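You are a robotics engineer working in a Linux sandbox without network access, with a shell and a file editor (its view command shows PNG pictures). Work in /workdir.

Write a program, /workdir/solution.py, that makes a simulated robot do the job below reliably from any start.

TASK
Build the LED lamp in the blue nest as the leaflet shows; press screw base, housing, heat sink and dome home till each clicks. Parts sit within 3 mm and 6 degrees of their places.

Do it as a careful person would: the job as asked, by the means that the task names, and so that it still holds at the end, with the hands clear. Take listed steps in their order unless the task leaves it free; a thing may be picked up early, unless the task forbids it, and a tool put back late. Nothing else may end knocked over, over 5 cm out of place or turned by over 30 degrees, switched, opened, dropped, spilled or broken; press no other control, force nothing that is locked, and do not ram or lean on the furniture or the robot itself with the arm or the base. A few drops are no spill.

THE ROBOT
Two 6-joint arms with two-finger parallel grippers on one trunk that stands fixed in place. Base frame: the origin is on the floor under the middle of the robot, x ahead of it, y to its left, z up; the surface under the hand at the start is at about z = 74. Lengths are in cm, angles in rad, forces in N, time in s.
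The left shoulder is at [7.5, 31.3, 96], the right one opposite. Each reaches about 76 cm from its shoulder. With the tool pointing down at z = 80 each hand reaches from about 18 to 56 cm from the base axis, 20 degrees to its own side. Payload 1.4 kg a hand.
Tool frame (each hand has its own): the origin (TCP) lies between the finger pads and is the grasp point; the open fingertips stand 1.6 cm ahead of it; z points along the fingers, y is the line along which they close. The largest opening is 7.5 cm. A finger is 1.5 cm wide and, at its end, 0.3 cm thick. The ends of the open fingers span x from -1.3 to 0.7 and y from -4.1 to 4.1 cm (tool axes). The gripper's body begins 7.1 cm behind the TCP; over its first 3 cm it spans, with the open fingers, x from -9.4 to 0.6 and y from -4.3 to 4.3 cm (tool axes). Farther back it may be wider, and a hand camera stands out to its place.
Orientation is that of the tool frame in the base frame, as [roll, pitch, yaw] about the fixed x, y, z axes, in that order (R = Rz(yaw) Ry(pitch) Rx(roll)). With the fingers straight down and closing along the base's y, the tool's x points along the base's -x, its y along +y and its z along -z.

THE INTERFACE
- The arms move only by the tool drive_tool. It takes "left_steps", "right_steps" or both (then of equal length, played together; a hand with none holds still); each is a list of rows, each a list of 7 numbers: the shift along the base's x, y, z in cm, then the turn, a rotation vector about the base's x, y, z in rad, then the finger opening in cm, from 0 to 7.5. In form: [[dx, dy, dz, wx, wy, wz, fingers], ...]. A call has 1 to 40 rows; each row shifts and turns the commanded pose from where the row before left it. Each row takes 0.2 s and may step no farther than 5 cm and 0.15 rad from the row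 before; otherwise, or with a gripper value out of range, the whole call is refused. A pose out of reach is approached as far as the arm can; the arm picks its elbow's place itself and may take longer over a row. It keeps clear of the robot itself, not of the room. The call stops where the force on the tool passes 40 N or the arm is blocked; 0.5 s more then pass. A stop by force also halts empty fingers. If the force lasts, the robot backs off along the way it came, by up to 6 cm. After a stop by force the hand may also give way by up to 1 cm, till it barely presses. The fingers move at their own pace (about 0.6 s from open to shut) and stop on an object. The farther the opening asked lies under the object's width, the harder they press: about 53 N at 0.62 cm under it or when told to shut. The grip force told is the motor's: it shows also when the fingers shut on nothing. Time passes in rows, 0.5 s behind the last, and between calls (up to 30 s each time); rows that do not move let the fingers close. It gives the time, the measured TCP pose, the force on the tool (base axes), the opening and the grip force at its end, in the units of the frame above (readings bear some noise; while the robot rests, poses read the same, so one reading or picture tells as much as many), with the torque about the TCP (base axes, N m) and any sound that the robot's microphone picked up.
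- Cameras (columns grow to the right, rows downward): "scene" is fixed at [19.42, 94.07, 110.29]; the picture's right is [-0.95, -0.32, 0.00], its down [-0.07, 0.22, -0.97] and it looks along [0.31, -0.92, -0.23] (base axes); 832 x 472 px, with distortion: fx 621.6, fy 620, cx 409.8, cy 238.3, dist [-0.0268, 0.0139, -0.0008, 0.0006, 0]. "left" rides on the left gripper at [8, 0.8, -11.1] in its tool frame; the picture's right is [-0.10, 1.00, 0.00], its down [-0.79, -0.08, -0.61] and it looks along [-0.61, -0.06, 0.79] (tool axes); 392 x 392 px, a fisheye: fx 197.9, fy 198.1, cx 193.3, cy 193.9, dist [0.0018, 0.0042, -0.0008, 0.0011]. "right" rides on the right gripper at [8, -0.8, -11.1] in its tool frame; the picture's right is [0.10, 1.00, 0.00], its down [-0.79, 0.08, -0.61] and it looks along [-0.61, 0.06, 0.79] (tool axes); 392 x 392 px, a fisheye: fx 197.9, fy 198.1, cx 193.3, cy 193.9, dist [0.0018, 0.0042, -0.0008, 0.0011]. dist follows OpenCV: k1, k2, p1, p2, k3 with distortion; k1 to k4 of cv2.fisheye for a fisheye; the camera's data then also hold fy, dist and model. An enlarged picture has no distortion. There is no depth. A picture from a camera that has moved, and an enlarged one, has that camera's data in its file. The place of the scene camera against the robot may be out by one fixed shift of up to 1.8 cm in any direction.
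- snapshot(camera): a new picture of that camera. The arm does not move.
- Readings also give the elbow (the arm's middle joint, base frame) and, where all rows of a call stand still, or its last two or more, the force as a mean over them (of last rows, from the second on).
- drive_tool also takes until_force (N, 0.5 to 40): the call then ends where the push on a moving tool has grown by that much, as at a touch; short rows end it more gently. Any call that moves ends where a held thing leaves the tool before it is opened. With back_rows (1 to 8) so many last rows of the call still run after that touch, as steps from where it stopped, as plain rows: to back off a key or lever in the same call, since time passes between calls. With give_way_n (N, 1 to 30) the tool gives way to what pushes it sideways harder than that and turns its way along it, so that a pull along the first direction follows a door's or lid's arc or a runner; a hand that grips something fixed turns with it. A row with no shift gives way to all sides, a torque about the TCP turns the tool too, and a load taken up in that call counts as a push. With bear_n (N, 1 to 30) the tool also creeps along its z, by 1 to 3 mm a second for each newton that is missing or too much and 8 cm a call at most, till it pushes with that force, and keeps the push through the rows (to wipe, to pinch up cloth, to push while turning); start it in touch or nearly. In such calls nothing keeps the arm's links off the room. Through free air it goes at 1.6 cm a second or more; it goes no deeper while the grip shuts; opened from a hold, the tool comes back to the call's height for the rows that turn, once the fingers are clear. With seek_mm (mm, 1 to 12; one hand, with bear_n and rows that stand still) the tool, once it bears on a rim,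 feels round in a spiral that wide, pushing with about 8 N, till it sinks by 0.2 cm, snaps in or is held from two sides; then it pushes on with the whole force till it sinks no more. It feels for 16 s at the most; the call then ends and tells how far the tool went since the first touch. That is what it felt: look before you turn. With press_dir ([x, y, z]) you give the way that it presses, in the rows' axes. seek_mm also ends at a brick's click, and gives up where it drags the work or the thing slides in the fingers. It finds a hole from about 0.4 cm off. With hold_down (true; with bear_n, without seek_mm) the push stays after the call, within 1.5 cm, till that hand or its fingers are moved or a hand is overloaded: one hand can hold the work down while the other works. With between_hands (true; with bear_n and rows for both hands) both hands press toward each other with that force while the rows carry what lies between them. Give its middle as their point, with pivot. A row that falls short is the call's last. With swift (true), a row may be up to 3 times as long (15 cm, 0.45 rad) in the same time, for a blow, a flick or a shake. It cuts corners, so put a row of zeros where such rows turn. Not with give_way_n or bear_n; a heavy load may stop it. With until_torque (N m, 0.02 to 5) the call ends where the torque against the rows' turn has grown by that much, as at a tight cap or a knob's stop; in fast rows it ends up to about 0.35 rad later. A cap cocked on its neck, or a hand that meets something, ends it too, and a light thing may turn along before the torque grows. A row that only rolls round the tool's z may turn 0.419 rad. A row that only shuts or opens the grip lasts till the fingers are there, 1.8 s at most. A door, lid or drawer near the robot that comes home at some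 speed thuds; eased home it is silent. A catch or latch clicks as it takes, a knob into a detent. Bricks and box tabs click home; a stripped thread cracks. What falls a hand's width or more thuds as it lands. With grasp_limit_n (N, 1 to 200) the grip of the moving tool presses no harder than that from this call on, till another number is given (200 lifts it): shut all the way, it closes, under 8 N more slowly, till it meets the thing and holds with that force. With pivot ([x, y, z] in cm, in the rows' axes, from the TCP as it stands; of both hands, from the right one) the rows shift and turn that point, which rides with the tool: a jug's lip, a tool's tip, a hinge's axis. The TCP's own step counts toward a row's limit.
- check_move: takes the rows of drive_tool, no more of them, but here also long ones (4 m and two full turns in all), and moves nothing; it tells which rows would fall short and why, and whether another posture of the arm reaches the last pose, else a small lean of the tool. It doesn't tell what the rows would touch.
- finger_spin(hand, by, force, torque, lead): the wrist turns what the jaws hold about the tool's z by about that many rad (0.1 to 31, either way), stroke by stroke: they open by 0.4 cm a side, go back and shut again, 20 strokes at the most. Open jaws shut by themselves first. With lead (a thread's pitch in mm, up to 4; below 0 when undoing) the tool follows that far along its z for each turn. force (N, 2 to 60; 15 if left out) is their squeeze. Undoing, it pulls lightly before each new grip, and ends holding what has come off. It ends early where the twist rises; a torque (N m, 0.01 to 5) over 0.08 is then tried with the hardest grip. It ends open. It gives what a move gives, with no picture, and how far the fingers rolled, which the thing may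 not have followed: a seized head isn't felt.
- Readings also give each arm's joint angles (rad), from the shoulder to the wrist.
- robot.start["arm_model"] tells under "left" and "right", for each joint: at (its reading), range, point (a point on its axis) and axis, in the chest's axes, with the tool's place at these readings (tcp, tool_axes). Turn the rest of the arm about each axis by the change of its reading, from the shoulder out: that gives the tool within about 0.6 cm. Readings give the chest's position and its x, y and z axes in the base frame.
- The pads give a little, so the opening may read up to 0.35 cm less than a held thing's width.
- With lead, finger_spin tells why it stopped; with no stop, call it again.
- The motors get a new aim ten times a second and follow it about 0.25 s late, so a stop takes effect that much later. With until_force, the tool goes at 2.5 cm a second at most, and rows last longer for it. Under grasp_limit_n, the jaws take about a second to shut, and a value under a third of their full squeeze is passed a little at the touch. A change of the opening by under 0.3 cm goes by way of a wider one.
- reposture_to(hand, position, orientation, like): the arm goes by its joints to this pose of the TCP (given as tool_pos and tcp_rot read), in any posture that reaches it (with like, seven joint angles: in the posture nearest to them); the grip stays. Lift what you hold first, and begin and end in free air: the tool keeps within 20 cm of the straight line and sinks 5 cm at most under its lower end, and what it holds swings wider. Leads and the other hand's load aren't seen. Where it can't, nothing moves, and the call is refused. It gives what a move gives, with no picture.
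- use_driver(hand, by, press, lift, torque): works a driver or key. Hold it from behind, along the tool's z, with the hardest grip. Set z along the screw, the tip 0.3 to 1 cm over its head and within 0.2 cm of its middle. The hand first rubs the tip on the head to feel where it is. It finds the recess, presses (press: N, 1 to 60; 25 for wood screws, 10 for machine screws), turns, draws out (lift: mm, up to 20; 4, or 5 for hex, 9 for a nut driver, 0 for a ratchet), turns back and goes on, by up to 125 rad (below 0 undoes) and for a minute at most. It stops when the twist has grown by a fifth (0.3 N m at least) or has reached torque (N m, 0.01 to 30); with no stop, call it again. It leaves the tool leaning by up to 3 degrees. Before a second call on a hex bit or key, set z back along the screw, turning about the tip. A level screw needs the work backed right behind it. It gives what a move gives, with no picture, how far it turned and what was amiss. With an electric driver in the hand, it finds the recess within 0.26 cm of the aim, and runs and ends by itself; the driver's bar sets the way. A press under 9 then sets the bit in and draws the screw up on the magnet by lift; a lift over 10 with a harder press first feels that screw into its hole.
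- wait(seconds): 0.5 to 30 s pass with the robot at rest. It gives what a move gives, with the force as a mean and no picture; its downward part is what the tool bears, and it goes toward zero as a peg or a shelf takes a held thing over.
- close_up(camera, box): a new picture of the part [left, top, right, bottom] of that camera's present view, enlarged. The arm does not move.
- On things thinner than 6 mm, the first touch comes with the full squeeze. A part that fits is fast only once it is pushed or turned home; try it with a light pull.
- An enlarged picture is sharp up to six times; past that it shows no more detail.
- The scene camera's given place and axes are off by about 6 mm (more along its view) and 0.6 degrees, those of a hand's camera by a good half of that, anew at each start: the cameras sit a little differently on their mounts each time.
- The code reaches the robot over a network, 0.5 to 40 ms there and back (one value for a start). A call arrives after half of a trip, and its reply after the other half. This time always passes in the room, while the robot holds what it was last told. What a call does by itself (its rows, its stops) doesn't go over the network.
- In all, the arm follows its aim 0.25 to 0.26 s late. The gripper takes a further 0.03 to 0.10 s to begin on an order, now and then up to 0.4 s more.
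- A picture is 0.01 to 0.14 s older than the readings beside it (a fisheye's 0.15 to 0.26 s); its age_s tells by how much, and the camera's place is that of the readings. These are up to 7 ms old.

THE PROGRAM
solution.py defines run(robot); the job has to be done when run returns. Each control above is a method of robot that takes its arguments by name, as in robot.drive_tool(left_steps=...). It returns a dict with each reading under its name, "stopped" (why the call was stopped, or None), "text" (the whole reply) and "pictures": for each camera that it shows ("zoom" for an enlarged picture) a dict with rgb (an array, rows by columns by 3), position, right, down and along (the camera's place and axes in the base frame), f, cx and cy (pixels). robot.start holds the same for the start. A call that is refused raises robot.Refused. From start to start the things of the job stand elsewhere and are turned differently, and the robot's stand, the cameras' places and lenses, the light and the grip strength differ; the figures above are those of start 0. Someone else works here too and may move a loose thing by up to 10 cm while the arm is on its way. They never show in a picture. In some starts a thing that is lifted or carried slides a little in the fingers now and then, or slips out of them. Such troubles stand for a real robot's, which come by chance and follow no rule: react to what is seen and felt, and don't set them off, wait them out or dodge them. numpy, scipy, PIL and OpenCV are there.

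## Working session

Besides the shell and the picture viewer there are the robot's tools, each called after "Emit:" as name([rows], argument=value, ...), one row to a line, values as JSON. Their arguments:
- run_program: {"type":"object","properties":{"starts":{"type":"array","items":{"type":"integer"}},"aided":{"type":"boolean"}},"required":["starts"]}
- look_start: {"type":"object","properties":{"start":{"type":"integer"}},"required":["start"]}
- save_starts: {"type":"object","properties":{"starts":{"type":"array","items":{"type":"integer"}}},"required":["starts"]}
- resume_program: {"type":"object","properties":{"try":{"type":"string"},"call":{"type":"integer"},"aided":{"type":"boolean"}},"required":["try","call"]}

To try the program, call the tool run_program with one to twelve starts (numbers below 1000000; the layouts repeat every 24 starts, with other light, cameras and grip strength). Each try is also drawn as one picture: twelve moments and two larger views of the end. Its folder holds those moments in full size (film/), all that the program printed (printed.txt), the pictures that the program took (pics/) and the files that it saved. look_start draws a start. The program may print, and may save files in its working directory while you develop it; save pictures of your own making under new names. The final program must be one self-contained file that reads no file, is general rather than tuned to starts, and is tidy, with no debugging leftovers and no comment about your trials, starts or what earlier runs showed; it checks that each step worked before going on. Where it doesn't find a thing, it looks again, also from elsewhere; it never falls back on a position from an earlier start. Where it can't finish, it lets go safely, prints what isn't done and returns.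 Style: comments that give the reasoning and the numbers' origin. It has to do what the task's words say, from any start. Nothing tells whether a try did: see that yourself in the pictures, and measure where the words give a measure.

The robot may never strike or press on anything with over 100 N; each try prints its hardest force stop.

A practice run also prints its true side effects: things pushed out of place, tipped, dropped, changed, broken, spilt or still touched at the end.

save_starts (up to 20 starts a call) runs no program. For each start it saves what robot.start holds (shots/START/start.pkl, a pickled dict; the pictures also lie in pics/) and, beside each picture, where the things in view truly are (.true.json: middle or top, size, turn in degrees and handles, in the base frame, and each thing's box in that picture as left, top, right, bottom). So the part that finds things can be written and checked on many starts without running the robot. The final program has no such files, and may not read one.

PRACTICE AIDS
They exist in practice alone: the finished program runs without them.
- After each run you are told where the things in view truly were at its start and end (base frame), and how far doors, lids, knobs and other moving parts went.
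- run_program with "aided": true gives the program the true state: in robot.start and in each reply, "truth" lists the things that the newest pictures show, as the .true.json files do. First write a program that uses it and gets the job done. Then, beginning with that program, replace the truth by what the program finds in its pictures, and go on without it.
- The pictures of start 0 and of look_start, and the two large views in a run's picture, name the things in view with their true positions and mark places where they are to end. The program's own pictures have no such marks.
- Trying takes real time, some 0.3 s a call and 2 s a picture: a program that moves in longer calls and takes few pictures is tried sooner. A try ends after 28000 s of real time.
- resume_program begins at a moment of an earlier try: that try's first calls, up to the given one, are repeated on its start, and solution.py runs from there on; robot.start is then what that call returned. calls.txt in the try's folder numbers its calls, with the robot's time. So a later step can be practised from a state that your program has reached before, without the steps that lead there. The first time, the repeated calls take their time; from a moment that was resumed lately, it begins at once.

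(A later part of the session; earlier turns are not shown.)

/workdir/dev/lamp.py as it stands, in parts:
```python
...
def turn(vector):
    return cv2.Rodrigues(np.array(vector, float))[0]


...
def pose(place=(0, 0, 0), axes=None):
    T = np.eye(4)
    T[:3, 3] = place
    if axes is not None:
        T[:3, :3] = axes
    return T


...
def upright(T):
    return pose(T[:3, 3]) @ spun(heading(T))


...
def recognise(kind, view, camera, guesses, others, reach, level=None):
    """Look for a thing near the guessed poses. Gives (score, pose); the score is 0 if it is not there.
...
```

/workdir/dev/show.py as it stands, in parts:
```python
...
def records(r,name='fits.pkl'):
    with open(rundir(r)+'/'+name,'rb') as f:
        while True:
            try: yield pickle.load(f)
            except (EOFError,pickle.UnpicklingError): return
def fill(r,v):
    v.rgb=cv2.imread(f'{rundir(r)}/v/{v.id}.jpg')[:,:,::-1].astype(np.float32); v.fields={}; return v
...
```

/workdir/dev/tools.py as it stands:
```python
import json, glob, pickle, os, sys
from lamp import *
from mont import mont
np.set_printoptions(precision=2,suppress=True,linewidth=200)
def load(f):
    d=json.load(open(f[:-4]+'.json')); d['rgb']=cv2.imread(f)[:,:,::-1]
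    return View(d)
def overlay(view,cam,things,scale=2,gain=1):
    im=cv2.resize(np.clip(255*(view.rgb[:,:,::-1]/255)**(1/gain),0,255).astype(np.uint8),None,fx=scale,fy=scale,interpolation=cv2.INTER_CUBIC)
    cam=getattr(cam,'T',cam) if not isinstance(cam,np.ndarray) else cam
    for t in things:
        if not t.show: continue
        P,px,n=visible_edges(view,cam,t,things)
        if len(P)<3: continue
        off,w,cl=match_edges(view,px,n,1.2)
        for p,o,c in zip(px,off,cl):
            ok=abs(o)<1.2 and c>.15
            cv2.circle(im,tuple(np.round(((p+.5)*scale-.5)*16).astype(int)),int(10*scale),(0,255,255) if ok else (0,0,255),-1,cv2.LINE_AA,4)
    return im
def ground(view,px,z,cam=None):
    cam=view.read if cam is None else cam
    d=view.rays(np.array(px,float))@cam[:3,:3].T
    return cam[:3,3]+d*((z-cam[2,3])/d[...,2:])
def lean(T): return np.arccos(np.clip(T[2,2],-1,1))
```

Emit:
run_program(starts=[24,35,49,50,52,53,54,55,56,57,58,59], aided=true)

```text
start 24: the program ran to its end; ended at 693 s after 803 calls; force stops 0; side effects: none; picture: runs/026_start24/film.png
truly, at the start (base frame, cm): driver sleeve middle [56.1, 6.1, 76.2], turned -142.0 degrees; driver board middle [52.2, 27.2, 77.7], turned -110.0 degrees; diode board middle [53.9, 32.1, 76.3], turned -110.0 degrees; screw base middle [32.2, 14.1, 75.3], turned 134.0 degrees; lamp housing middle [46.1, 13.4, 76.1], turned 85.0 degrees; heat sink middle [37.6, -4.6, 75.0], turned -111.0 degrees; diffuser dome middle [44.8, -16.3, 75.9], turned -89.0 degrees; parts holder middle [52.2, 27.2, 75.0], turned -110.0 degrees
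truly, at the end (base frame, cm): driver sleeve middle [51.0, 5.0, 81.0], turned -84.0 degrees; screw base middle [51.0, 5.0, 77.3], turned 137.0 degrees; lamp housing middle [51.0, 5.0, 79.9], turned 82.0 degrees; heat sink middle [51.0, 5.0, 82.5], turned -109.0 degrees; diffuser dome middle [51.0, 5.0, 84.8], turned -66.0 degrees; parts holder middle [52.1, 27.2, 75.0], turned -110.0 degrees
The lamp is built; all four catches hold.
real 1011s cpu 84s done 7

start 35: the program ran to its end; ended at 543 s after 541 calls; force stops 0; side effects: none; picture: runs/026_start35/film.png
truly, at the start (base frame, cm): driver sleeve middle [53.2, -33.8, 76.2], turned -72.0 degrees; driver board middle [35.1, 15.6, 77.7], turned -57.0 degrees; diode board middle [32.2, 19.9, 76.3], turned -57.0 degrees; screw base middle [31.0, -16.4, 75.3], turned -35.0 degrees; lamp housing middle [54.1, -25.9, 76.1], turned 111.0 degrees; heat sink middle [53.2, 6.9, 75.0], turned 127.0 degrees; diffuser dome middle [54.8, -11.8, 75.9], turned -88.0 degrees; parts holder middle [35.1, 15.6, 75.0], turned -57.0 degrees
truly, at the end (base frame, cm): driver sleeve middle [46.0, -5.0, 81.0], turned -92.0 degrees; driver board middle [46.1, -5.0, 81.7], turned -93.0 degrees; diode board middle [46.0, -4.9, 84.1], turned -93.0 degrees; screw base middle [46.0, -5.0, 77.3], turned -99.0 degrees; lamp housing middle [46.0, -5.0, 79.9], turned 140.0 degrees; heat sink middle [46.0, -5.0, 82.5], turned 109.0 degrees; diffuser dome middle [46.0, -5.0, 84.8], turned -70.0 degrees; parts holder middle [35.0, 15.6, 75.0], turned -58.0 degrees
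Trouble: the screw base is not where it was seen.
The lamp is built; all four catches hold.
real 740s cpu 60s done 7

start 49: the program ran to its end; ended at 542 s after 523 calls; force stops 0; side effects: none; picture: runs/026_start49/film.png
truly, at the start (base frame, cm): driver sleeve middle [33.8, -28.3, 76.2], turned -19.0 degrees; driver board middle [48.8, 15.6, 77.7], turned -103.0 degrees; diode board middle [49.9, 20.7, 76.3], turned -103.0 degrees; screw base middle [26.4, 16.2, 75.3], turned 82.0 degrees; lamp housing middle [47.0, -25.2, 76.1], turned 115.0 degrees; heat sink middle [33.7, 2.6, 75.0], turned -5.0 degrees; diffuser dome middle [26.7, -9.1, 75.9], turned -170.0 degrees; parts holder middle [48.8, 15.6, 75.0], turned -103.0 degrees; leaflet middle [69.2, -6.5, 87.3], turned -98.0 degrees
truly, at the end (base frame, cm): driver sleeve middle [46.0, -5.0, 81.0], turned 90.0 degrees; diode board middle [46.0, -4.9, 84.1], turned -91.0 degrees; screw base middle [46.0, -5.0, 77.3], turned 105.0 degrees; lamp housing middle [46.0, -5.0, 79.9], turned 140.0 degrees; heat sink middle [46.0, -5.0, 82.5], turned 3.0 degrees; diffuser dome middle [46.0, -5.0, 84.8], turned 157.0 degrees; parts holder middle [48.8, 15.6, 75.0], turned -103.0 degrees
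Trouble: the left arm was stopped: stopped in row 5 (left hand): the held thing left the tool; the commanded pose is now the measured one.
Trouble: the heat sink has slipped out of the fingers.
The lamp is built; all four catches hold.
real 719s cpu 51s done 7

start 50: the program ran to its end; ended at 754 s after 574 calls; force stops 0; side effects: none; picture: runs/026_start50/film.png
truly, at the start (base frame, cm): driver sleeve middle [58.6, 6.5, 76.2], turned 54.0 degrees; driver board middle [49.7, 23.1, 77.7], turned -98.0 degrees; diode board middle [50.4, 28.2, 76.3], turned -98.0 degrees; screw base middle [40.1, -7.2, 75.3], turned 163.0 degrees; lamp housing middle [46.1, -15.8, 76.1], turned 50.0 degrees; heat sink middle [31.4, -3.4, 75.0], turned 56.0 degrees; diffuser dome middle [37.8, 8.3, 75.9], turned -123.0 degrees; parts holder middle [49.7, 23.1, 75.0], turned -98.0 degrees
truly, at the end (base frame, cm): driver sleeve middle [58.6, 6.5, 76.2], turned 54.0 degrees; driver board middle [49.7, 23.1, 77.7], turned -98.0 degrees; diode board middle [50.4, 28.2, 76.3], turned -98.0 degrees; screw base middle [40.6, -8.1, 75.3], turned 173.0 degrees; lamp housing middle [46.1, -15.8, 76.1], turned 50.0 degrees; heat sink middle [31.4, -3.4, 75.0], turned 56.0 degrees; diffuser dome middle [37.8, 8.3, 75.9], turned -123.0 degrees; parts holder middle [49.7, 23.1, 75.0], turned -98.0 degrees
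Trouble: the screw base is not where it was seen.
Trouble: the screw base is nowhere to be seen.
Trouble: the screw base is nowhere to be seen.
Trouble: the screw base is nowhere to be seen.
Trouble: the screw base is nowhere to be seen.
Trouble: the screw base is nowhere to be seen.
Trouble: the screw base is nowhere to be seen.
Trouble: the screw base is nowhere to be seen.
Trouble: the screw base is nowhere to be seen.
Trouble: the screw base is nowhere to be seen.
Stopped: the screw base could not be seated.
Not home: screw base, lamp housing, driver sleeve, driver board, heat sink, diode board, diffuser dome.
real 947s cpu 207s done 0

start 52: the program ran to its end; ended at 660 s after 673 calls; force stops 0; side effects: none; picture: runs/026_start52/film.png
truly, at the start (base frame, cm): driver sleeve middle [52.2, -5.6, 76.2], turned -127.0 degrees; driver board middle [45.6, 32.3, 77.7], turned -101.0 degrees; diode board middle [46.6, 37.4, 76.3], turned -101.0 degrees; screw base middle [64.2, 6.4, 75.3], turned -175.0 degrees; lamp housing middle [40.6, 12.1, 76.1], turned 91.0 degrees; heat sink middle [38.6, -13.6, 75.0], turned 59.0 degrees; diffuser dome middle [57.7, 6.1, 75.9], turned 18.0 degrees; parts holder middle [45.6, 32.3, 75.0], turned -101.0 degrees
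truly, at the end (base frame, cm): driver sleeve middle [51.0, 10.0, 81.0], turned -89.0 degrees; driver board middle [51.0, 10.0, 81.7], turned 91.0 degrees; diode board middle [51.0, 10.0, 84.1], turned -90.0 degrees; screw base middle [51.0, 10.0, 77.3], turned -178.0 degrees; lamp housing middle [51.0, 10.0, 79.9], turned 93.0 degrees; heat sink middle [51.0, 10.0, 82.5], turned 74.0 degrees; diffuser dome middle [51.0, 10.0, 84.8], turned 32.0 degrees; parts holder middle [45.5, 32.3, 75.0], turned -101.0 degrees
Trouble: the driver board is not where it was seen.
Trouble: the driver board is not where it was seen.
Trouble: the driver board is not where it was seen.
Trouble: the driver board is not where it was seen.
The lamp is built; all four catches hold.
real 885s cpu 68s done 7

start 53: the program ran to its end; ended at 539 s after 543 calls; force stops 0; side effects: none; picture: runs/026_start53/film.png
truly, at the start (base frame, cm): driver sleeve middle [57.8, 4.6, 76.2], turned 119.0 degrees; driver board middle [49.2, 25.3, 77.7], turned -99.0 degrees; diode board middle [50.1, 30.4, 76.3], turned -99.0 degrees; screw base middle [31.0, 2.5, 75.3], turned 7.0 degrees; lamp housing middle [46.6, -9.8, 76.1], turned 3.0 degrees; heat sink middle [30.4, -8.6, 75.0], turned 0.0 degrees; diffuser dome middle [34.4, 9.5, 75.9], turned 63.0 degrees
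truly, at the end (base frame, cm): driver sleeve middle [46.0, 5.0, 81.0], turned 90.0 degrees; driver board middle [46.0, 5.0, 81.7], turned 92.0 degrees; diode board middle [46.0, 5.0, 84.1], turned -90.0 degrees; screw base middle [46.0, 5.0, 77.3], turned 13.0 degrees; lamp housing middle [46.0, 5.0, 79.9], turned 20.0 degrees; heat sink middle [46.0, 5.0, 82.5], turned 1.0 degrees; diffuser dome middle [46.0, 5.0, 84.8], turned 68.0 degrees; parts holder middle [49.2, 25.3, 75.0], turned -99.0 degrees
Trouble: the screw base is not where it was seen.
The lamp is built; all four catches hold.
real 730s cpu 51s done 7

start 54: the program ran to its end; ended at 494 s after 482 calls; force stops 0; side effects: none; picture: runs/026_start54/film.png
truly, at the start (base frame, cm): driver sleeve middle [48.7, -17.2, 76.2], turned 99.0 degrees; driver board middle [38.4, 24.4, 77.7], turned -63.0 degrees; diode board middle [36.1, 29.0, 76.3], turned -63.0 degrees; screw base middle [54.0, 1.4, 75.3], turned -164.0 degrees; lamp housing middle [62.9, 16.5, 76.1], turned 38.0 degrees; heat sink middle [38.0, 8.3, 75.0], turned -52.0 degrees; diffuser dome middle [62.1, -1.7, 75.9], turned -120.0 degrees; parts holder middle [38.4, 24.4, 75.0], turned -63.0 degrees
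truly, at the end (base frame, cm): driver sleeve middle [51.0, 9.9, 81.0], turned 89.0 degrees; driver board middle [51.1, 9.9, 81.7], turned -91.0 degrees; diode board middle [51.1, 9.9, 84.1], turned -91.0 degrees; screw base middle [51.0, 10.0, 77.3], turned -145.0 degrees; lamp housing middle [51.0, 10.0, 79.9], turned 29.0 degrees; heat sink middle [51.0, 10.0, 82.5], turned -41.0 degrees; diffuser dome middle [51.0, 10.0, 84.8], turned -104.0 degrees; parts holder middle [38.4, 24.4, 75.0], turned -63.0 degrees
The lamp is built; all four catches hold.
real 661s cpu 43s done 7

start 55: the program ran to its end; ended at 515 s after 482 calls; force stops 0; side effects: none; picture: runs/026_start55/film.png
truly, at the start (base frame, cm): driver sleeve middle [39.8, 11.0, 76.2], turned -155.0 degrees; driver board middle [54.0, 19.7, 77.7], turned -118.0 degrees; diode board middle [56.4, 24.3, 76.3], turned -118.0 degrees; screw base middle [54.2, -20.7, 75.3], turned -148.0 degrees; lamp housing middle [40.1, -24.2, 76.1], turned -67.0 degrees; heat sink middle [46.2, -13.0, 75.0], turned -129.0 degrees; diffuser dome middle [30.8, 2.6, 75.9], turned -105.0 degrees
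truly, at the end (base frame, cm): driver sleeve middle [46.0, 0.0, 81.0], turned -93.0 degrees; driver board middle [46.0, -0.1, 81.7], turned 87.0 degrees; diode board middle [45.9, 0.0, 84.1], turned -93.0 degrees; screw base middle [46.0, 0.0, 77.3], turned -124.0 degrees; lamp housing middle [46.0, 0.0, 79.9], turned -41.0 degrees; heat sink middle [46.0, 0.0, 82.5], turned -117.0 degrees; diffuser dome middle [46.0, 0.0, 84.8], turned -96.0 degrees; parts holder middle [54.0, 19.7, 75.0], turned -118.0 degrees
The lamp is built; all four catches hold.
real 664s cpu 44s done 7

start 56: the program ran to its end; ended at 552 s after 541 calls; force stops 0; side effects: none; picture: runs/026_start56/film.png
truly, at the start (base frame, cm): driver sleeve middle [55.2, 3.8, 76.2], turned -13.0 degrees; driver board middle [49.0, 24.4, 77.7], turned -90.0 degrees; diode board middle [49.0, 29.6, 76.3], turned -90.0 degrees; screw base middle [56.4, 24.3, 75.3], turned 88.0 degrees; lamp housing middle [34.6, -8.5, 76.1], turned 50.0 degrees; heat sink middle [54.0, -17.3, 75.0], turned -99.0 degrees; diffuser dome middle [47.6, -8.5, 75.9], turned 100.0 degrees; parts holder middle [49.0, 24.4, 75.0], turned -90.0 degrees
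truly, at the end (base frame, cm): driver sleeve middle [46.0, 4.9, 81.0], turned -90.0 degrees; driver board middle [46.0, 4.9, 81.7], turned -89.0 degrees; diode board middle [45.9, 5.0, 84.1], turned -89.0 degrees; screw base middle [46.0, 5.0, 77.3], turned 58.0 degrees; lamp housing middle [46.0, 5.0, 79.9], turned 57.0 degrees; heat sink middle [46.0, 5.0, 82.5], turned -70.0 degrees; diffuser dome middle [46.0, 5.0, 84.8], turned 116.0 degrees; parts holder middle [49.0, 24.3, 75.0], turned -90.0 degrees
Trouble: the screw base is not where it was seen.
The lamp is built; all four catches hold.
real 748s cpu 51s done 7

start 57: the program ran to its end; ended at 730 s after 551 calls; force stops 0; side effects: none; picture: runs/026_start57/film.png
truly, at the start (base frame, cm): driver sleeve middle [39.5, -11.9, 76.2], turned 34.0 degrees; driver board middle [40.2, 6.4, 77.7], turned -107.0 degrees; diode board middle [41.8, 11.4, 76.3], turned -107.0 degrees; screw base middle [32.1, -10.9, 75.3], turned 55.0 degrees; lamp housing middle [56.1, 9.2, 76.1], turned -43.0 degrees; heat sink middle [49.9, -20.7, 75.0], turned -103.0 degrees; diffuser dome middle [51.2, -38.0, 75.9], turned 152.0 degrees; parts holder middle [40.2, 6.4, 75.0], turned -107.0 degrees
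truly, at the end (base frame, cm): driver sleeve middle [39.5, -11.9, 76.2], turned 34.0 degrees; driver board middle [40.2, 6.4, 77.7], turned -107.0 degrees; diode board middle [41.8, 11.4, 76.3], turned -107.0 degrees; screw base middle [32.8, -11.8, 75.3], turned 49.0 degrees; lamp housing middle [56.1, 9.2, 76.1], turned -43.0 degrees; heat sink middle [49.9, -20.7, 75.0], turned -103.0 degrees; diffuser dome middle [51.2, -38.0, 75.9], turned 152.0 degrees; parts holder middle [40.2, 6.4, 75.0], turned -107.0 degrees
Trouble: the screw base is not where it was seen.
Trouble: the screw base is nowhere to be seen.
Trouble: the screw base is nowhere to be seen.
Trouble: the screw base is nowhere to be seen.
Trouble: the screw base is nowhere to be seen.
Trouble: the screw base is nowhere to be seen.
Trouble: the screw base is nowhere to be seen.
Trouble: the screw base is nowhere to be seen.
Trouble: the screw base is nowhere to be seen.
Trouble: the screw base is nowhere to be seen.
Stopped: the screw base could not be seated.
Not home: screw base, lamp housing, driver sleeve, driver board, heat sink, diode board, diffuser dome.
real 900s cpu 194s done 0

start 58: the program ran to its end; ended at 557 s after 543 calls; force stops 0; side effects: none; picture: runs/026_start58/film.png
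truly, at the start (base frame, cm): driver sleeve middle [45.5, -9.9, 76.2], turned 47.0 degrees; driver board middle [43.7, 21.7, 77.7], turned -119.0 degrees; diode board middle [46.2, 26.3, 76.3], turned -119.0 degrees; screw base middle [63.1, 7.5, 75.3], turned -155.0 degrees; lamp housing middle [63.2, -1.8, 76.1], turned 23.0 degrees; heat sink middle [34.4, -18.7, 75.0], turned -59.0 degrees; diffuser dome middle [44.3, -17.4, 75.9], turned 97.0 degrees; parts holder middle [43.7, 21.7, 75.0], turned -119.0 degrees
truly, at the end (base frame, cm): driver sleeve middle [51.0, 0.0, 81.0], turned 95.0 degrees; driver board middle [51.1, -0.1, 81.7], turned 95.0 degrees; diode board middle [51.0, 0.0, 84.1], turned -86.0 degrees; screw base middle [51.0, 0.0, 77.3], turned -165.0 degrees; lamp housing middle [51.0, 0.0, 79.9], turned 15.0 degrees; heat sink middle [51.0, 0.0, 82.5], turned -44.0 degrees; diffuser dome middle [51.0, 0.0, 84.8], turned 117.0 degrees; parts holder middle [43.7, 21.7, 75.0], turned -119.0 degrees
Trouble: the lamp housing is not where it was seen.
The lamp is built; all four catches hold.
real 733s cpu 52s done 7

start 59: the program ran to its end; ended at 506 s after 503 calls; force stops 0; side effects: none; picture: runs/026_start59/film.png
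truly, at the start (base frame, cm): driver sleeve middle [53.2, -33.8, 76.2], turned -72.0 degrees; driver board middle [35.1, 15.6, 77.7], turned -57.0 degrees; diode board middle [32.2, 19.9, 76.3], turned -57.0 degrees; screw base middle [31.0, -16.4, 75.3], turned -35.0 degrees; lamp housing middle [54.1, -25.9, 76.1], turned 111.0 degrees; heat sink middle [53.2, 6.9, 75.0], turned 127.0 degrees; diffuser dome middle [54.8, -11.8, 75.9], turned -88.0 degrees; parts holder middle [35.1, 15.6, 75.0], turned -57.0 degrees
truly, at the end (base frame, cm): driver sleeve middle [46.0, -5.1, 81.0], turned -87.0 degrees; driver board middle [46.0, -5.1, 81.7], turned -87.0 degrees; diode board middle [46.0, -5.2, 84.1], turned -88.0 degrees; screw base middle [46.0, -5.0, 77.3], turned -50.0 degrees; lamp housing middle [46.0, -5.0, 79.9], turned 141.0 degrees; heat sink middle [46.0, -5.0, 82.5], turned 114.0 degrees; diffuser dome middle [46.0, -5.0, 84.8], turned -66.0 degrees; parts holder middle [35.0, 15.6, 75.0], turned -58.0 degrees
The lamp is built; all four catches hold.
real 675s cpu 47s done 7
```

```bash
cd /workdir/dev && python3 summ.py 26; for s in 50 57; do echo == $s; grep -n -E "screw base|sight |TROUBLE" ../runs/026_start$s/log.txt | cut -c1-260 | head -8; done
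```

```text
24 bas 6/7; hou 17x3/12P; sle 8/6; boa 5/37nnnnn jump0.25; sin!481 13/17nnnn off0.14 L3; sin 0x3/39; dio 5/9 off0.14; dom 9/10n off0.11; press
35 <26 T>; bas 10/10 L5; hou 9x2/8nP; sle 8/7nn off0.10; boa 6/12 off0.13; sin 9/10n; dio 9/9; dom 7/10; press
49 bas 7/9; hou 9/10P off0.12; sle 8/9; boa 6/14n off0.10; <286 STOP>; <286 T>; <288 T>; sin 11x2/11; dio 5/10 off0.14; dom 7/7; press
50 <23 T>; <84 T>; <145 T>; <205 T>; <265 T>; <325 T>; <386 T>; <446 T>; <508 T>; <569 T>; <573 T>
52 bas 12/9; hou 20x2/10P off0.13; sle 15/14nnnnnnnn L3; <292 T>; <313 T>; <328 T>; <343 T>; boa 6/17n off0.11; sin 6/13; dio 7/7; dom 6/12n off0.10; press
53 <18 T>; bas 6/10n L5; hou 8/9P off0.12; sle 20x2/9; boa 4/14 off0.12; sin 6/14; dio 6/9; dom 5/8 off0.11; press
54 bas 8x2/7; hou 8/8P off0.12; sle 10/7; boa 5/12 off0.14; sin 6/10; dio 6/6 off0.13; dom 12/10; press
55 bas 8x2/8; hou 7x2/8P; sle 6/7 L3; boa 7/13 off0.10; sin 6/12; dio 5/7; dom 8/9n off0.10; press
56 <18 T>; bas 7/10; hou 7/8P; sle 17x3/11; boa 5/15 off0.14; sin 4/13n; dio 5/7; dom 6/11 off0.13; press
57 <21 T>; <79 T>; <137 T>; <195 T>; <253 T>; <312 T>; <370 T>; <429 T>; <488 T>; <546 T>; <550 T>
58 bas 17/8; <92 T>; hou 7/7; sle 11/10; boa 5/14nn off0.16; sin 6/13P; dio 7/9; dom 6/10; press
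59 bas 7/8; hou 7/6; sle 8x2/11Pn; boa 5/12 off0.10; sin 9/12n; dio 8/9 off0.19; dom 11/9 off0.10; press
== 50
9:[13 9s] identify [41.00 -7.25] 0.97 screw base [41.02 -7.24 74.09] TRUE [40.1, -7.2] z74.0 tilt0 yaw163.0 f34 scrba:0.97/74.1 lamho:0.00/73.5 drisl:0.00/74.1 heasi:0.00/74.6 diobo:0.00/75.7 difdo:0.00/74.0
12:[15 9s] PLAN screw base right yaw 33 tilt 27 endyaw 37
14:[20 23s] sight scrba:0.90/74.1 [40.95 -7.45 74.08] lean[0.08 0.16] yaw0.0 tool [41.90 -8.14 77.67] TRUE [40.1, -7.2] z74.0 tilt0 yaw163.0 f49
15:[23 26s] TROUBLE the screw base is not where it was seen
16:[25 29s] RELEASE screw base
23:[38 40s] identify [41.25 -8.00] 0.00 screw base [40.49 -6.38 74.01]  f82 scrba:0.00/74.0 lamho:0.00/74.0 drisl:0.00/74.0 heasi:0.00/73.9 diobo:0.00/75.6 difdo:0.00/74.1
29:[47 53s] identify [41.50 -8.50] 0.43 screw base [41.57 -8.77 74.01]  f113 scrba:0.43/74.0 lamho:0.00/74.0 drisl:0.00/74.2 heasi:0.00/74.0 diobo:0.00/75.9 difdo:0.00/73.9
31:[52 62s] identify [ 54.75 -39.00] 0.26 screw base [ 54.31 -39.59  74.00]  f120 scrba:0.26/74.0 lamho:0.00/73.9 drisl:0.00/74.0 heasi:0.00/73.9 diobo:0.00/76.0 difdo:0.00/74.2
== 57
9:[13 8s] identify [ 32.50 -11.50] 0.92 screw base [ 32.52 -11.50  74.13] TRUE [32.1, -10.9] z74.0 tilt0 yaw55.0 f34 scrba:0.92/74.1 lamho:0.00/73.6 drisl:0.00/74.2 heasi:0.00/74.2 diobo:0.00/75.7 difdo:0.00/74.0
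11:[14 8s] PLAN screw base right yaw 35 tilt 27 endyaw 28
12:[18 22s] sight scrba:0.90/74.2 [ 32.17 -10.41  74.15] lean[-1.45  0.47] yaw0.0 tool [ 32.29 -11.53  77.81] TRUE [32.1, -10.9] z74.0 tilt0 yaw55.0 f42
13:[21 26s] TROUBLE the screw base is not where it was seen
14:[23 28s] RELEASE screw base
22:[37 39s] identify [ 33.25 -12.25] 0.00 screw base [ 32.62 -10.43  73.89]  f81 scrba:0.00/73.9 lamho:0.00/74.2 drisl:0.00/73.9 heasi:0.00/73.6 diobo:0.00/75.7 difdo:0.00/74.0
23:[38 39s] identify [69.75 25.00] 0.00 screw base [66.70 23.28 74.02]  f87 scrba:0.00/74.0 lamho:0.00/73.9 drisl:0.00/74.0 heasi:0.00/74.0 diobo:0.00/75.8 difdo:0.00/74.1
26:[44 52s] identify [ 33.25 -12.75] 0.46 screw base [ 33.35 -12.82  73.95]  f100 scrba:0.46/74.0 lamho:0.00/74.0 drisl:0.00/74.2 heasi:0.00/73.9 diobo:0.00/75.8 difdo:0.00/74.0
```

```bash
cd /workdir/dev && sed -n 12,24p ../runs/026_start50/log.txt | cut -c1-220; sed -n 17,28p ../runs/026_start50/calls.txt | cut -c1-300; cat atcall.py; cat show.py
```

```text
[15 9s] PLAN screw base right yaw 33 tilt 27 endyaw 37
[19 23s] sight_nest right True [ 1.16 -0.83 -0.20] [-1.39  1.17  2.56] f47 0.82
[20 23s] sight scrba:0.90/74.1 [40.95 -7.45 74.08] lean[0.08 0.16] yaw0.0 tool [41.90 -8.14 77.67] TRUE [40.1, -7.2] z74.0 tilt0 yaw163.0 f49
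[23 26s] TROUBLE the screw base is not where it was seen
[25 29s] RELEASE screw base
[32 40s] find_nest left True [0.01 0.00 0.16] [ 1.19  0.33 -0.12] [46.72  0.16 74.00] lean[0.00 0.00] yaw-87.5 f51 0.97
[33 40s] identify [37.75  8.25] 1.00 diffuser dome [38.12  8.17 74.05] TRUE [37.8, 8.3] z74.0 tilt0 yaw-123.0 f57 scrba:0.17/74.0 lamho:0.27/73.2 drisl:0.00/74.0 heasi:0.00/74.9 diobo:0.00/75.7 difdo:1.00/74.0
[34 40s] identify [ 48.50 -17.75] 0.95 lamp housing [ 47.39 -15.62  74.10] TRUE [46.1, -15.8] z74.0 tilt0 yaw50.0 f63 scrba:0.22/74.1 lamho:0.95/74.1 drisl:0.00/73.7 heasi:0.00/74.4 diobo:0.00/75.8 difdo:0.00/74.2
[35 40s] identify [31.75 -3.00] 0.94 heat sink [32.11 -3.63 74.39] TRUE [31.4, -3.4] z74.0 tilt0 yaw56.0 f69 scrba:0.00/72.5 lamho:0.00/73.5 drisl:0.00/74.7 heasi:0.94/74.4 diobo:0.00/75.9 difdo:0.00/73.9
[36 40s] identify [48.75 28.75] 0.85 diode board [49.77 28.67 75.95] TRUE [50.4, 28.2] z75.8 tilt0 yaw-98.0 f75 scrba:0.00/73.9 lamho:0.00/73.9 drisl:0.00/73.7 heasi:0.00/74.2 diobo:0.85/75.9 difdo:0.26/73.9
[37 40s] holder parho:0.77/74.1 [49.27 23.41 74.00] lean[0.00 0.00] yaw-95.0 TRUE [49.7, 23.1] z74.0 tilt0 yaw-98.0 f76
[38 40s] identify [41.25 -8.00] 0.00 screw base [40.49 -6.38 74.01]  f82 scrba:0.00/74.0 lamho:0.00/74.0 drisl:0.00/74.0 heasi:0.00/73.9 diobo:0.00/75.6 difdo:0.00/74.1
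[39 40s] identify [59.50  7.00] 0.95 driver sleeve [59.16  7.27 73.85] TRUE [58.6, 6.5] z74.0 tilt0 yaw54.0 f88 scrba:0.00/73.8 lamho:0.00/73.9 drisl:0.95/73.9 heasi:0.00/74.0 diobo:0.00/76.0 difdo:0.00/74.0
17 21.3 s drive_tool
18 23.3 s drive_tool
19 23.6 s close_up
20 23.9 s close_up
21 25.3 s drive_tool
22 26.5 s drive_tool
23 26.8 s close_up
24 27.6 s drive_tool
25 28.6 s drive_tool
26 29.6 s drive_tool
27 31.2 s drive_tool
28 33.2 s drive_tool
"""atcall.py run.start:call ... : overlays of the last fit made at or before that call"""
from show import *
ims=[]
for a in sys.argv[1:]:
    if ':' in a: r,a=a.split(':')
    rec=[x for x in records(r) if x[1]<=int(a)][-1]
    for v,c in rec[2]:
        im=overlay(fill(r,v),c,rec[3],1.15); cv2.putText(im,f'{r} c{rec[1]} f{rec[0]} v{v.id}',(5,20),0,.6,(255,0,255),2); ims.append(im)
mont(ims,min(4,len(ims)),'/tmp/m.png')
"""show.py RUN fitnumbers... : overlays of logged fits"""
from tools import *
def rundir(r):
    r=str(r).split('.')
    return glob.glob(f'/workdir/runs/{int(r[0]):03d}_'+(f'start{r[1]}' if len(r)>1 else '*'))[0]
def records(r,name='fits.pkl'):
    with open(rundir(r)+'/'+name,'rb') as f:
        while True:
            try: yield pickle.load(f)
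            except (EOFError,pickle.UnpicklingError): return
def fill(r,v):
    v.rgb=cv2.imread(f'{rundir(r)}/v/{v.id}.jpg')[:,:,::-1].astype(np.float32); v.fields={}; return v
def getfit(r,ns):
    out={}
    for rec in records(r):
        if rec[0] in ns:
            for v,c in rec[2]: fill(r,v)
            out[rec[0]]=rec
    return [out[n] for n in ns]
if __name__=='__main__':
    ims=[]; r=sys.argv[1]
    for a in sys.argv[2:]:
        if ':' in a: r,a=a.split(':')
        for n,call,shots,things,_,_ in getfit(r,[int(a)]):
            for v,c in shots:
                im=overlay(v,c,things,1.15); cv2.putText(im,f'{r} f{n} v{v.id}',(5,20),0,.6,(255,255,255),2); ims.append(im)
    mont(ims,min(4,len(ims)),'/tmp/m.png')
```

```bash
cd /workdir/dev && export OMP_NUM_THREADS=1; python3 atcall.py 26.50:20 23 26.57:18 21 26.35:26 26.53:18 26.56:18 26.58:92
```

```text
(no output)
```

View /tmp/m.png

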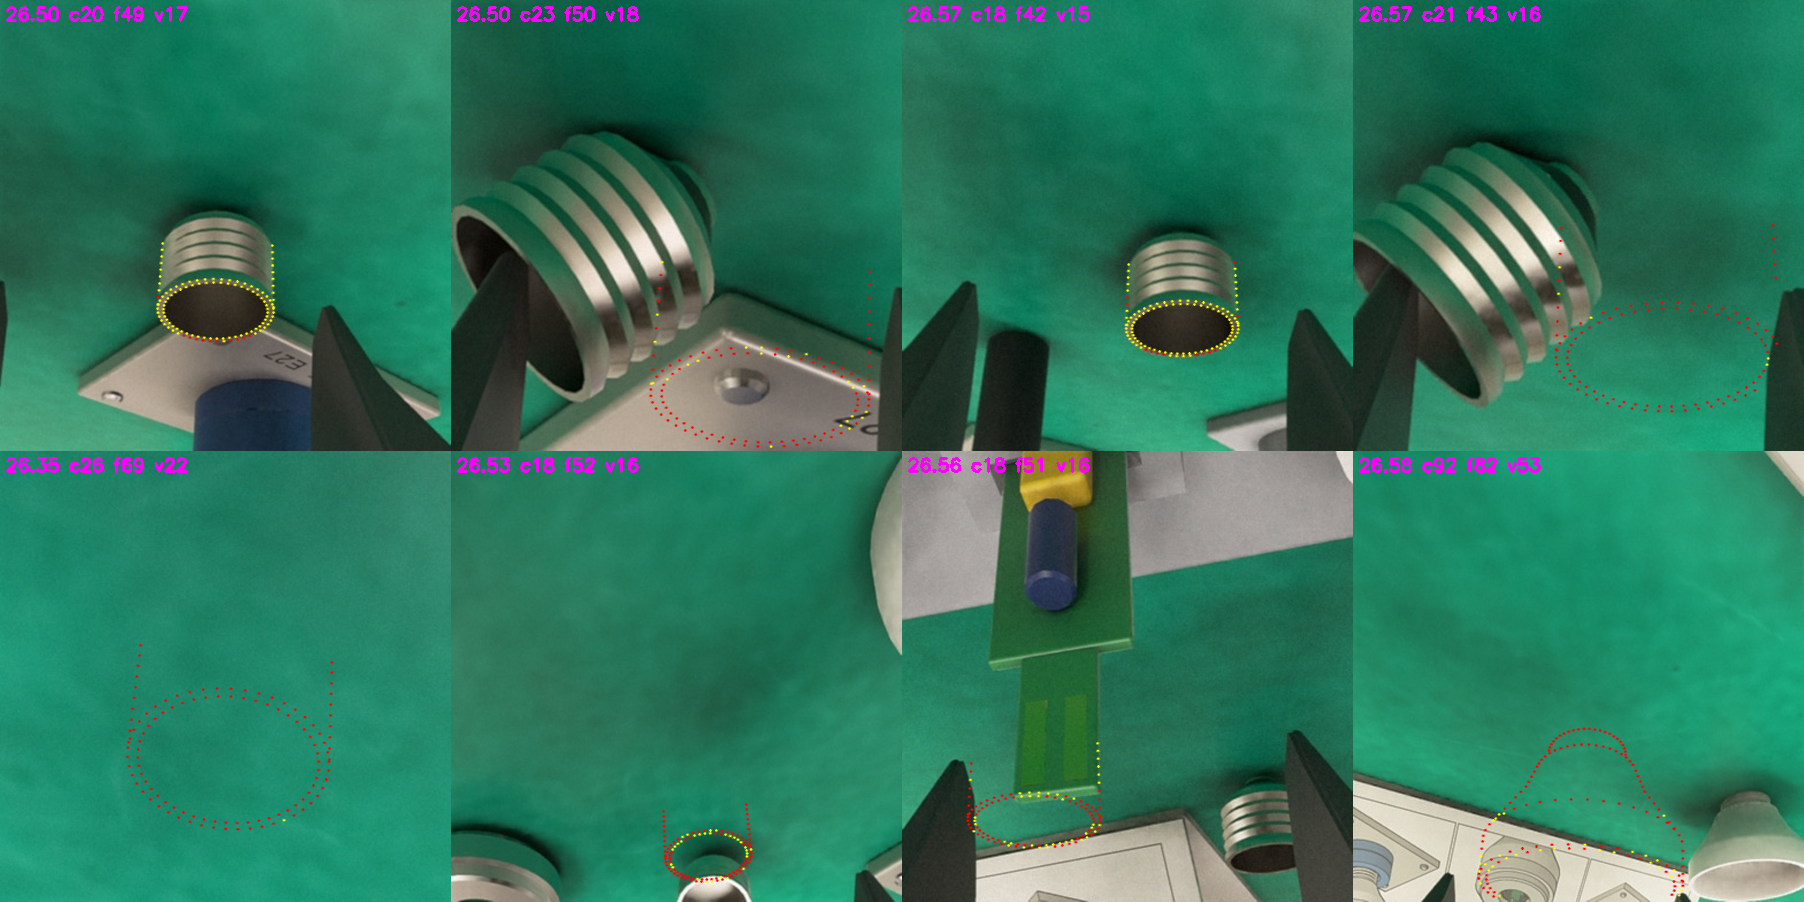

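```bash
cd /workdir/dev && export OMP_NUM_THREADS=1; awk -F'[][ ]' '$2>=283 && $2<=362' ../runs/026_start52/log.txt | grep -v identify | cut -c1-200 | head -30; python3 atcall.py 26.52:292 313 328 343
```

```text
[284 238s] meas [-0.04 -0.00] h0.03 rot [-0.2, -0.1, -0.3] lead [ 0.10 -0.15  0.02] F [1.0, -0.0, -0.0] held [2.79 0.00 7.48] o7.52 L0.5 f152 88/130 105/116 324/380 293/311 TRUE [51.0, 10.0] z78.9 til
[284 238s] INSPECT driver sleeve True off[ 0.03 -0.02  0.03] rot[-0.20 -0.05 -0.26] [0.02 0.03 4.94] lean[-0.22  0.63] yaw179.7 TRUE [51.0, 10.0] z78.9 tilt0 yaw-87.0
[284 238s] PLAN driver board left yaw 76 tilt 27 endyaw -94
[289 252s] sight dribo:0.50/74.4 [45.62 31.97 74.40] lean[0.90 0.56] yaw-107.7 tool [47.21 30.89 81.24] TRUE [45.6, 32.3] z74.8 tilt0 yaw-101.0 f158
[292 257s] TROUBLE the driver board is not where it was seen
[294 259s] RELEASE driver board
[300 268s] find_nest left True [ 0.07  0.03 -0.17] [-1.79  3.80 -0.08] [50.95  8.43 74.00] lean[0.00 0.00] yaw-93.7 f160 0.81
[305 268s] holder parho:0.00/74.3 [46.93 31.00 74.00] lean[0.00 0.00] yaw-104.5 TRUE [45.6, 32.3] z74.0 tilt0 yaw-101.0 f173
[307 268s] holder parho:0.44/73.8 [46.93 31.00 74.00] lean[0.00 0.00] yaw-104.5 TRUE [45.6, 32.3] z74.0 tilt0 yaw-101.0 f177
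[309 268s] holder parho:0.73/74.3 [46.83 31.12 74.00] lean[0.00 0.00] yaw-104.0 TRUE [45.6, 32.3] z74.0 tilt0 yaw-101.0 f181
[309 268s] PLAN driver board left yaw 76 tilt 27 endyaw -94
[313 281s] TROUBLE the driver board is not where it was seen
[315 283s] RELEASE driver board
[321 292s] find_nest left True [ 0.03 -0.02 -0.17] [-1.79  3.86 -0.08] [50.95  8.43 74.00] lean[0.00 0.00] yaw-93.7 f188 0.79
[324 292s] holder parho:0.83/73.5 [46.94 31.03 74.00] lean[0.00 0.00] yaw-104.5 TRUE [45.6, 32.3] z74.0 tilt0 yaw-101.0 f195
[325 292s] PLAN driver board left yaw 75 tilt 27 endyaw -94
[328 300s] TROUBLE the driver board is not where it was seen
[330 302s] RELEASE driver board
[336 311s] find_nest left True [ 0.00 -0.00 -0.14] [-1.72  3.91 -0.09] [50.95  8.43 74.00] lean[0.00 0.00] yaw-93.7 f205 0.81
[339 311s] holder parho:0.83/73.4 [46.93 31.05 74.00] lean[0.00 0.00] yaw-104.4 TRUE [45.6, 32.3] z74.0 tilt0 yaw-101.0 f212
[340 311s] PLAN driver board left yaw 76 tilt 27 endyaw -94
[343 320s] TROUBLE the driver board is not where it was seen
[345 322s] RELEASE driver board
[351 330s] find_nest left True [ 0.04 -0.02 -0.22] [-1.71  4.00 -0.09] [50.95  8.43 74.00] lean[0.00 0.00] yaw-93.7 f222 0.81
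[354 330s] holder parho:0.80/73.4 [46.92 31.00 74.00] lean[0.00 0.00] yaw-104.4 TRUE [45.6, 32.3] z74.0 tilt0 yaw-101.0 f229
[356 330s] PLAN driver board left yaw 76 tilt 27 endyaw -94
[359 339s] sight dribo:0.45/74.9 [45.44 32.36 74.86] lean[ 0.77 -0.54] yaw-107.0 tool [47.25 30.90 81.46] TRUE [45.7, 32.2] z74.8 tilt2 yaw-101.0 f241
[362 344s] sight dribo:0.84/74.8 [46.71 31.05 74.84] lean[ 2.44 -1.29] yaw-105.3 tool [47.40 30.94 81.02] TRUE [45.6, 32.3] z74.8 tilt0 yaw-101.0 f242
```

View /tmp/m.png

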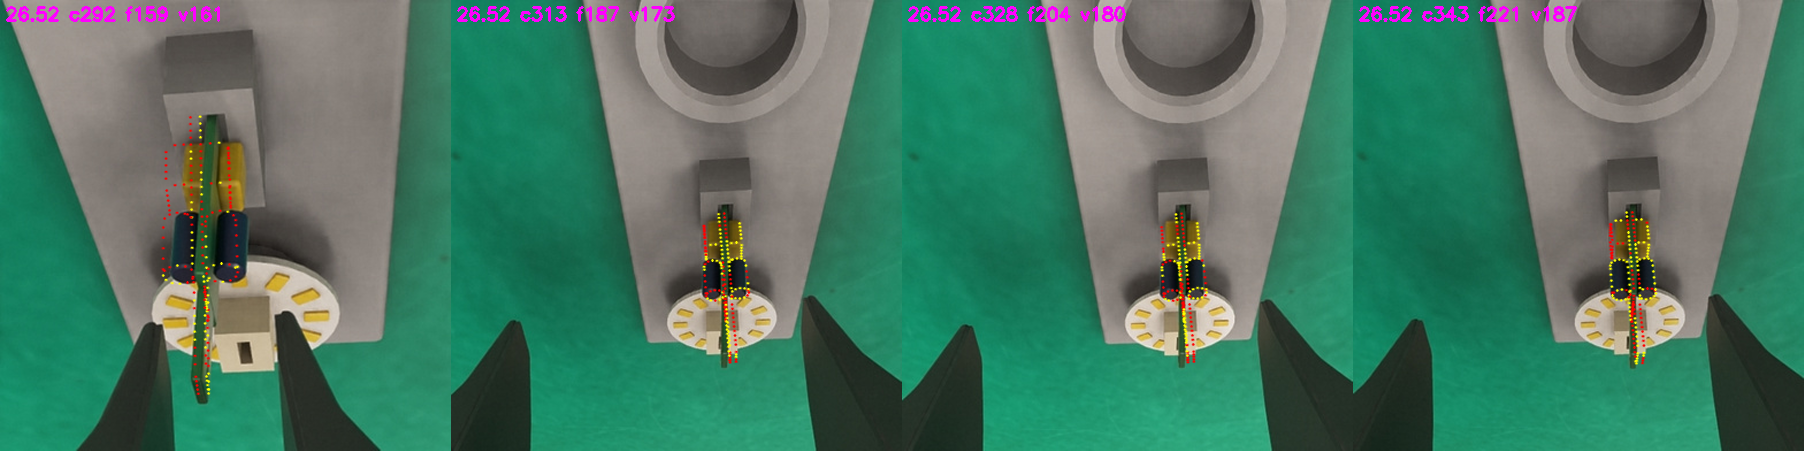

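```bash
cd /workdir/dev && export OMP_NUM_THREADS=1; cat > t_board.py <<'E'
from show import *
for d in sorted(glob.glob('/workdir/runs/02[56]_*')):
    r=d.split('/')[-1].replace('_start','.'); out=[]
    for n,call,shots,things,a,truth in records(r):
        isb=len(shots)==1 and len(things[0].solids)==5 and isinstance(things[0].solids[0],Block) and not isinstance(things[0].solids[0],Slab)
        if isb:
            (v,c),=shots; fill(r,v); g=upright(things[0].guess); others=things[1:]
            s1,T1=recognise(BOARD,v,c.T,[g],others,.5,g[2,3])
            gs=[g@pose(axes=turn((a,0,b))) for a in (0,-.03,.03,-.06,.06,-.09,.09) for b in (0,)]
            s2,T2=recognise(BOARD,v,c.T,gs,others,.5,g[2,3])
            gs=[g@pose(axes=turn((a,0,b))) for a in (0,-.03,.03,-.06,.06,-.09,.09) for b in (0,-.07,.07)]
            s3,T3=recognise(BOARD,v,c.T,gs,others,.5,g[2,3])
            out.append(f'{s1*100:.0f}/{s2*100:.0f}/{s3*100:.0f}')
    print(r,*out)
E
timeout 550 python3 t_board.py
```

```text
025.24 64/67/67 74/70/66 79/77/78 76/73/63 71/71/70
025.28 75/77/78 77/78/79 82/81/85 84/57/72
025.31 87/86/86 82/78/71 84/84/73 84/83/85 83/81/72 79/79/78
025.32 56/55/42 59/59/49 79/79/79 72/69/74 73/74/74 73/72/72
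025.35
025.51 75/82/76 79/79/81 83/84/51 82/81/81 81/83/83 81/79/79 81/81/81 83/82/77 80/80/80
026.24 75/74/74 47/74/70 48/74/77 48/75/74 75/75/75
026.35 79/79/79 83/83/76 82/85/78 83/83/70 77/83/83 83/83/83
026.49 72/72/72 80/80/70 74/70/70 79/79/80 82/82/63 80/72/72
026.50
026.52 48/79/79 32/83/83 40/84/84 41/77/77 39/85/79 44/82/82 65/75/75 44/82/65 79/79/82 83/83/74
026.53 78/77/78 83/83/83 81/81/89 81/81/65
026.54 73/73/73 79/79/69 78/78/77 79/79/79 77/68/68
026.55 83/83/85 84/84/61 82/82/76 82/82/70 84/84/84 84/84/80 81/64/75
026.56 69/69/70 83/83/83 76/76/76 79/77/81 75/73/75
026.57
026.58 79/80/81 83/83/64 80/75/77 82/77/75 79/72/71
026.59 73/77/79 82/79/69 85/85/85 84/84/75 82/82/68
```

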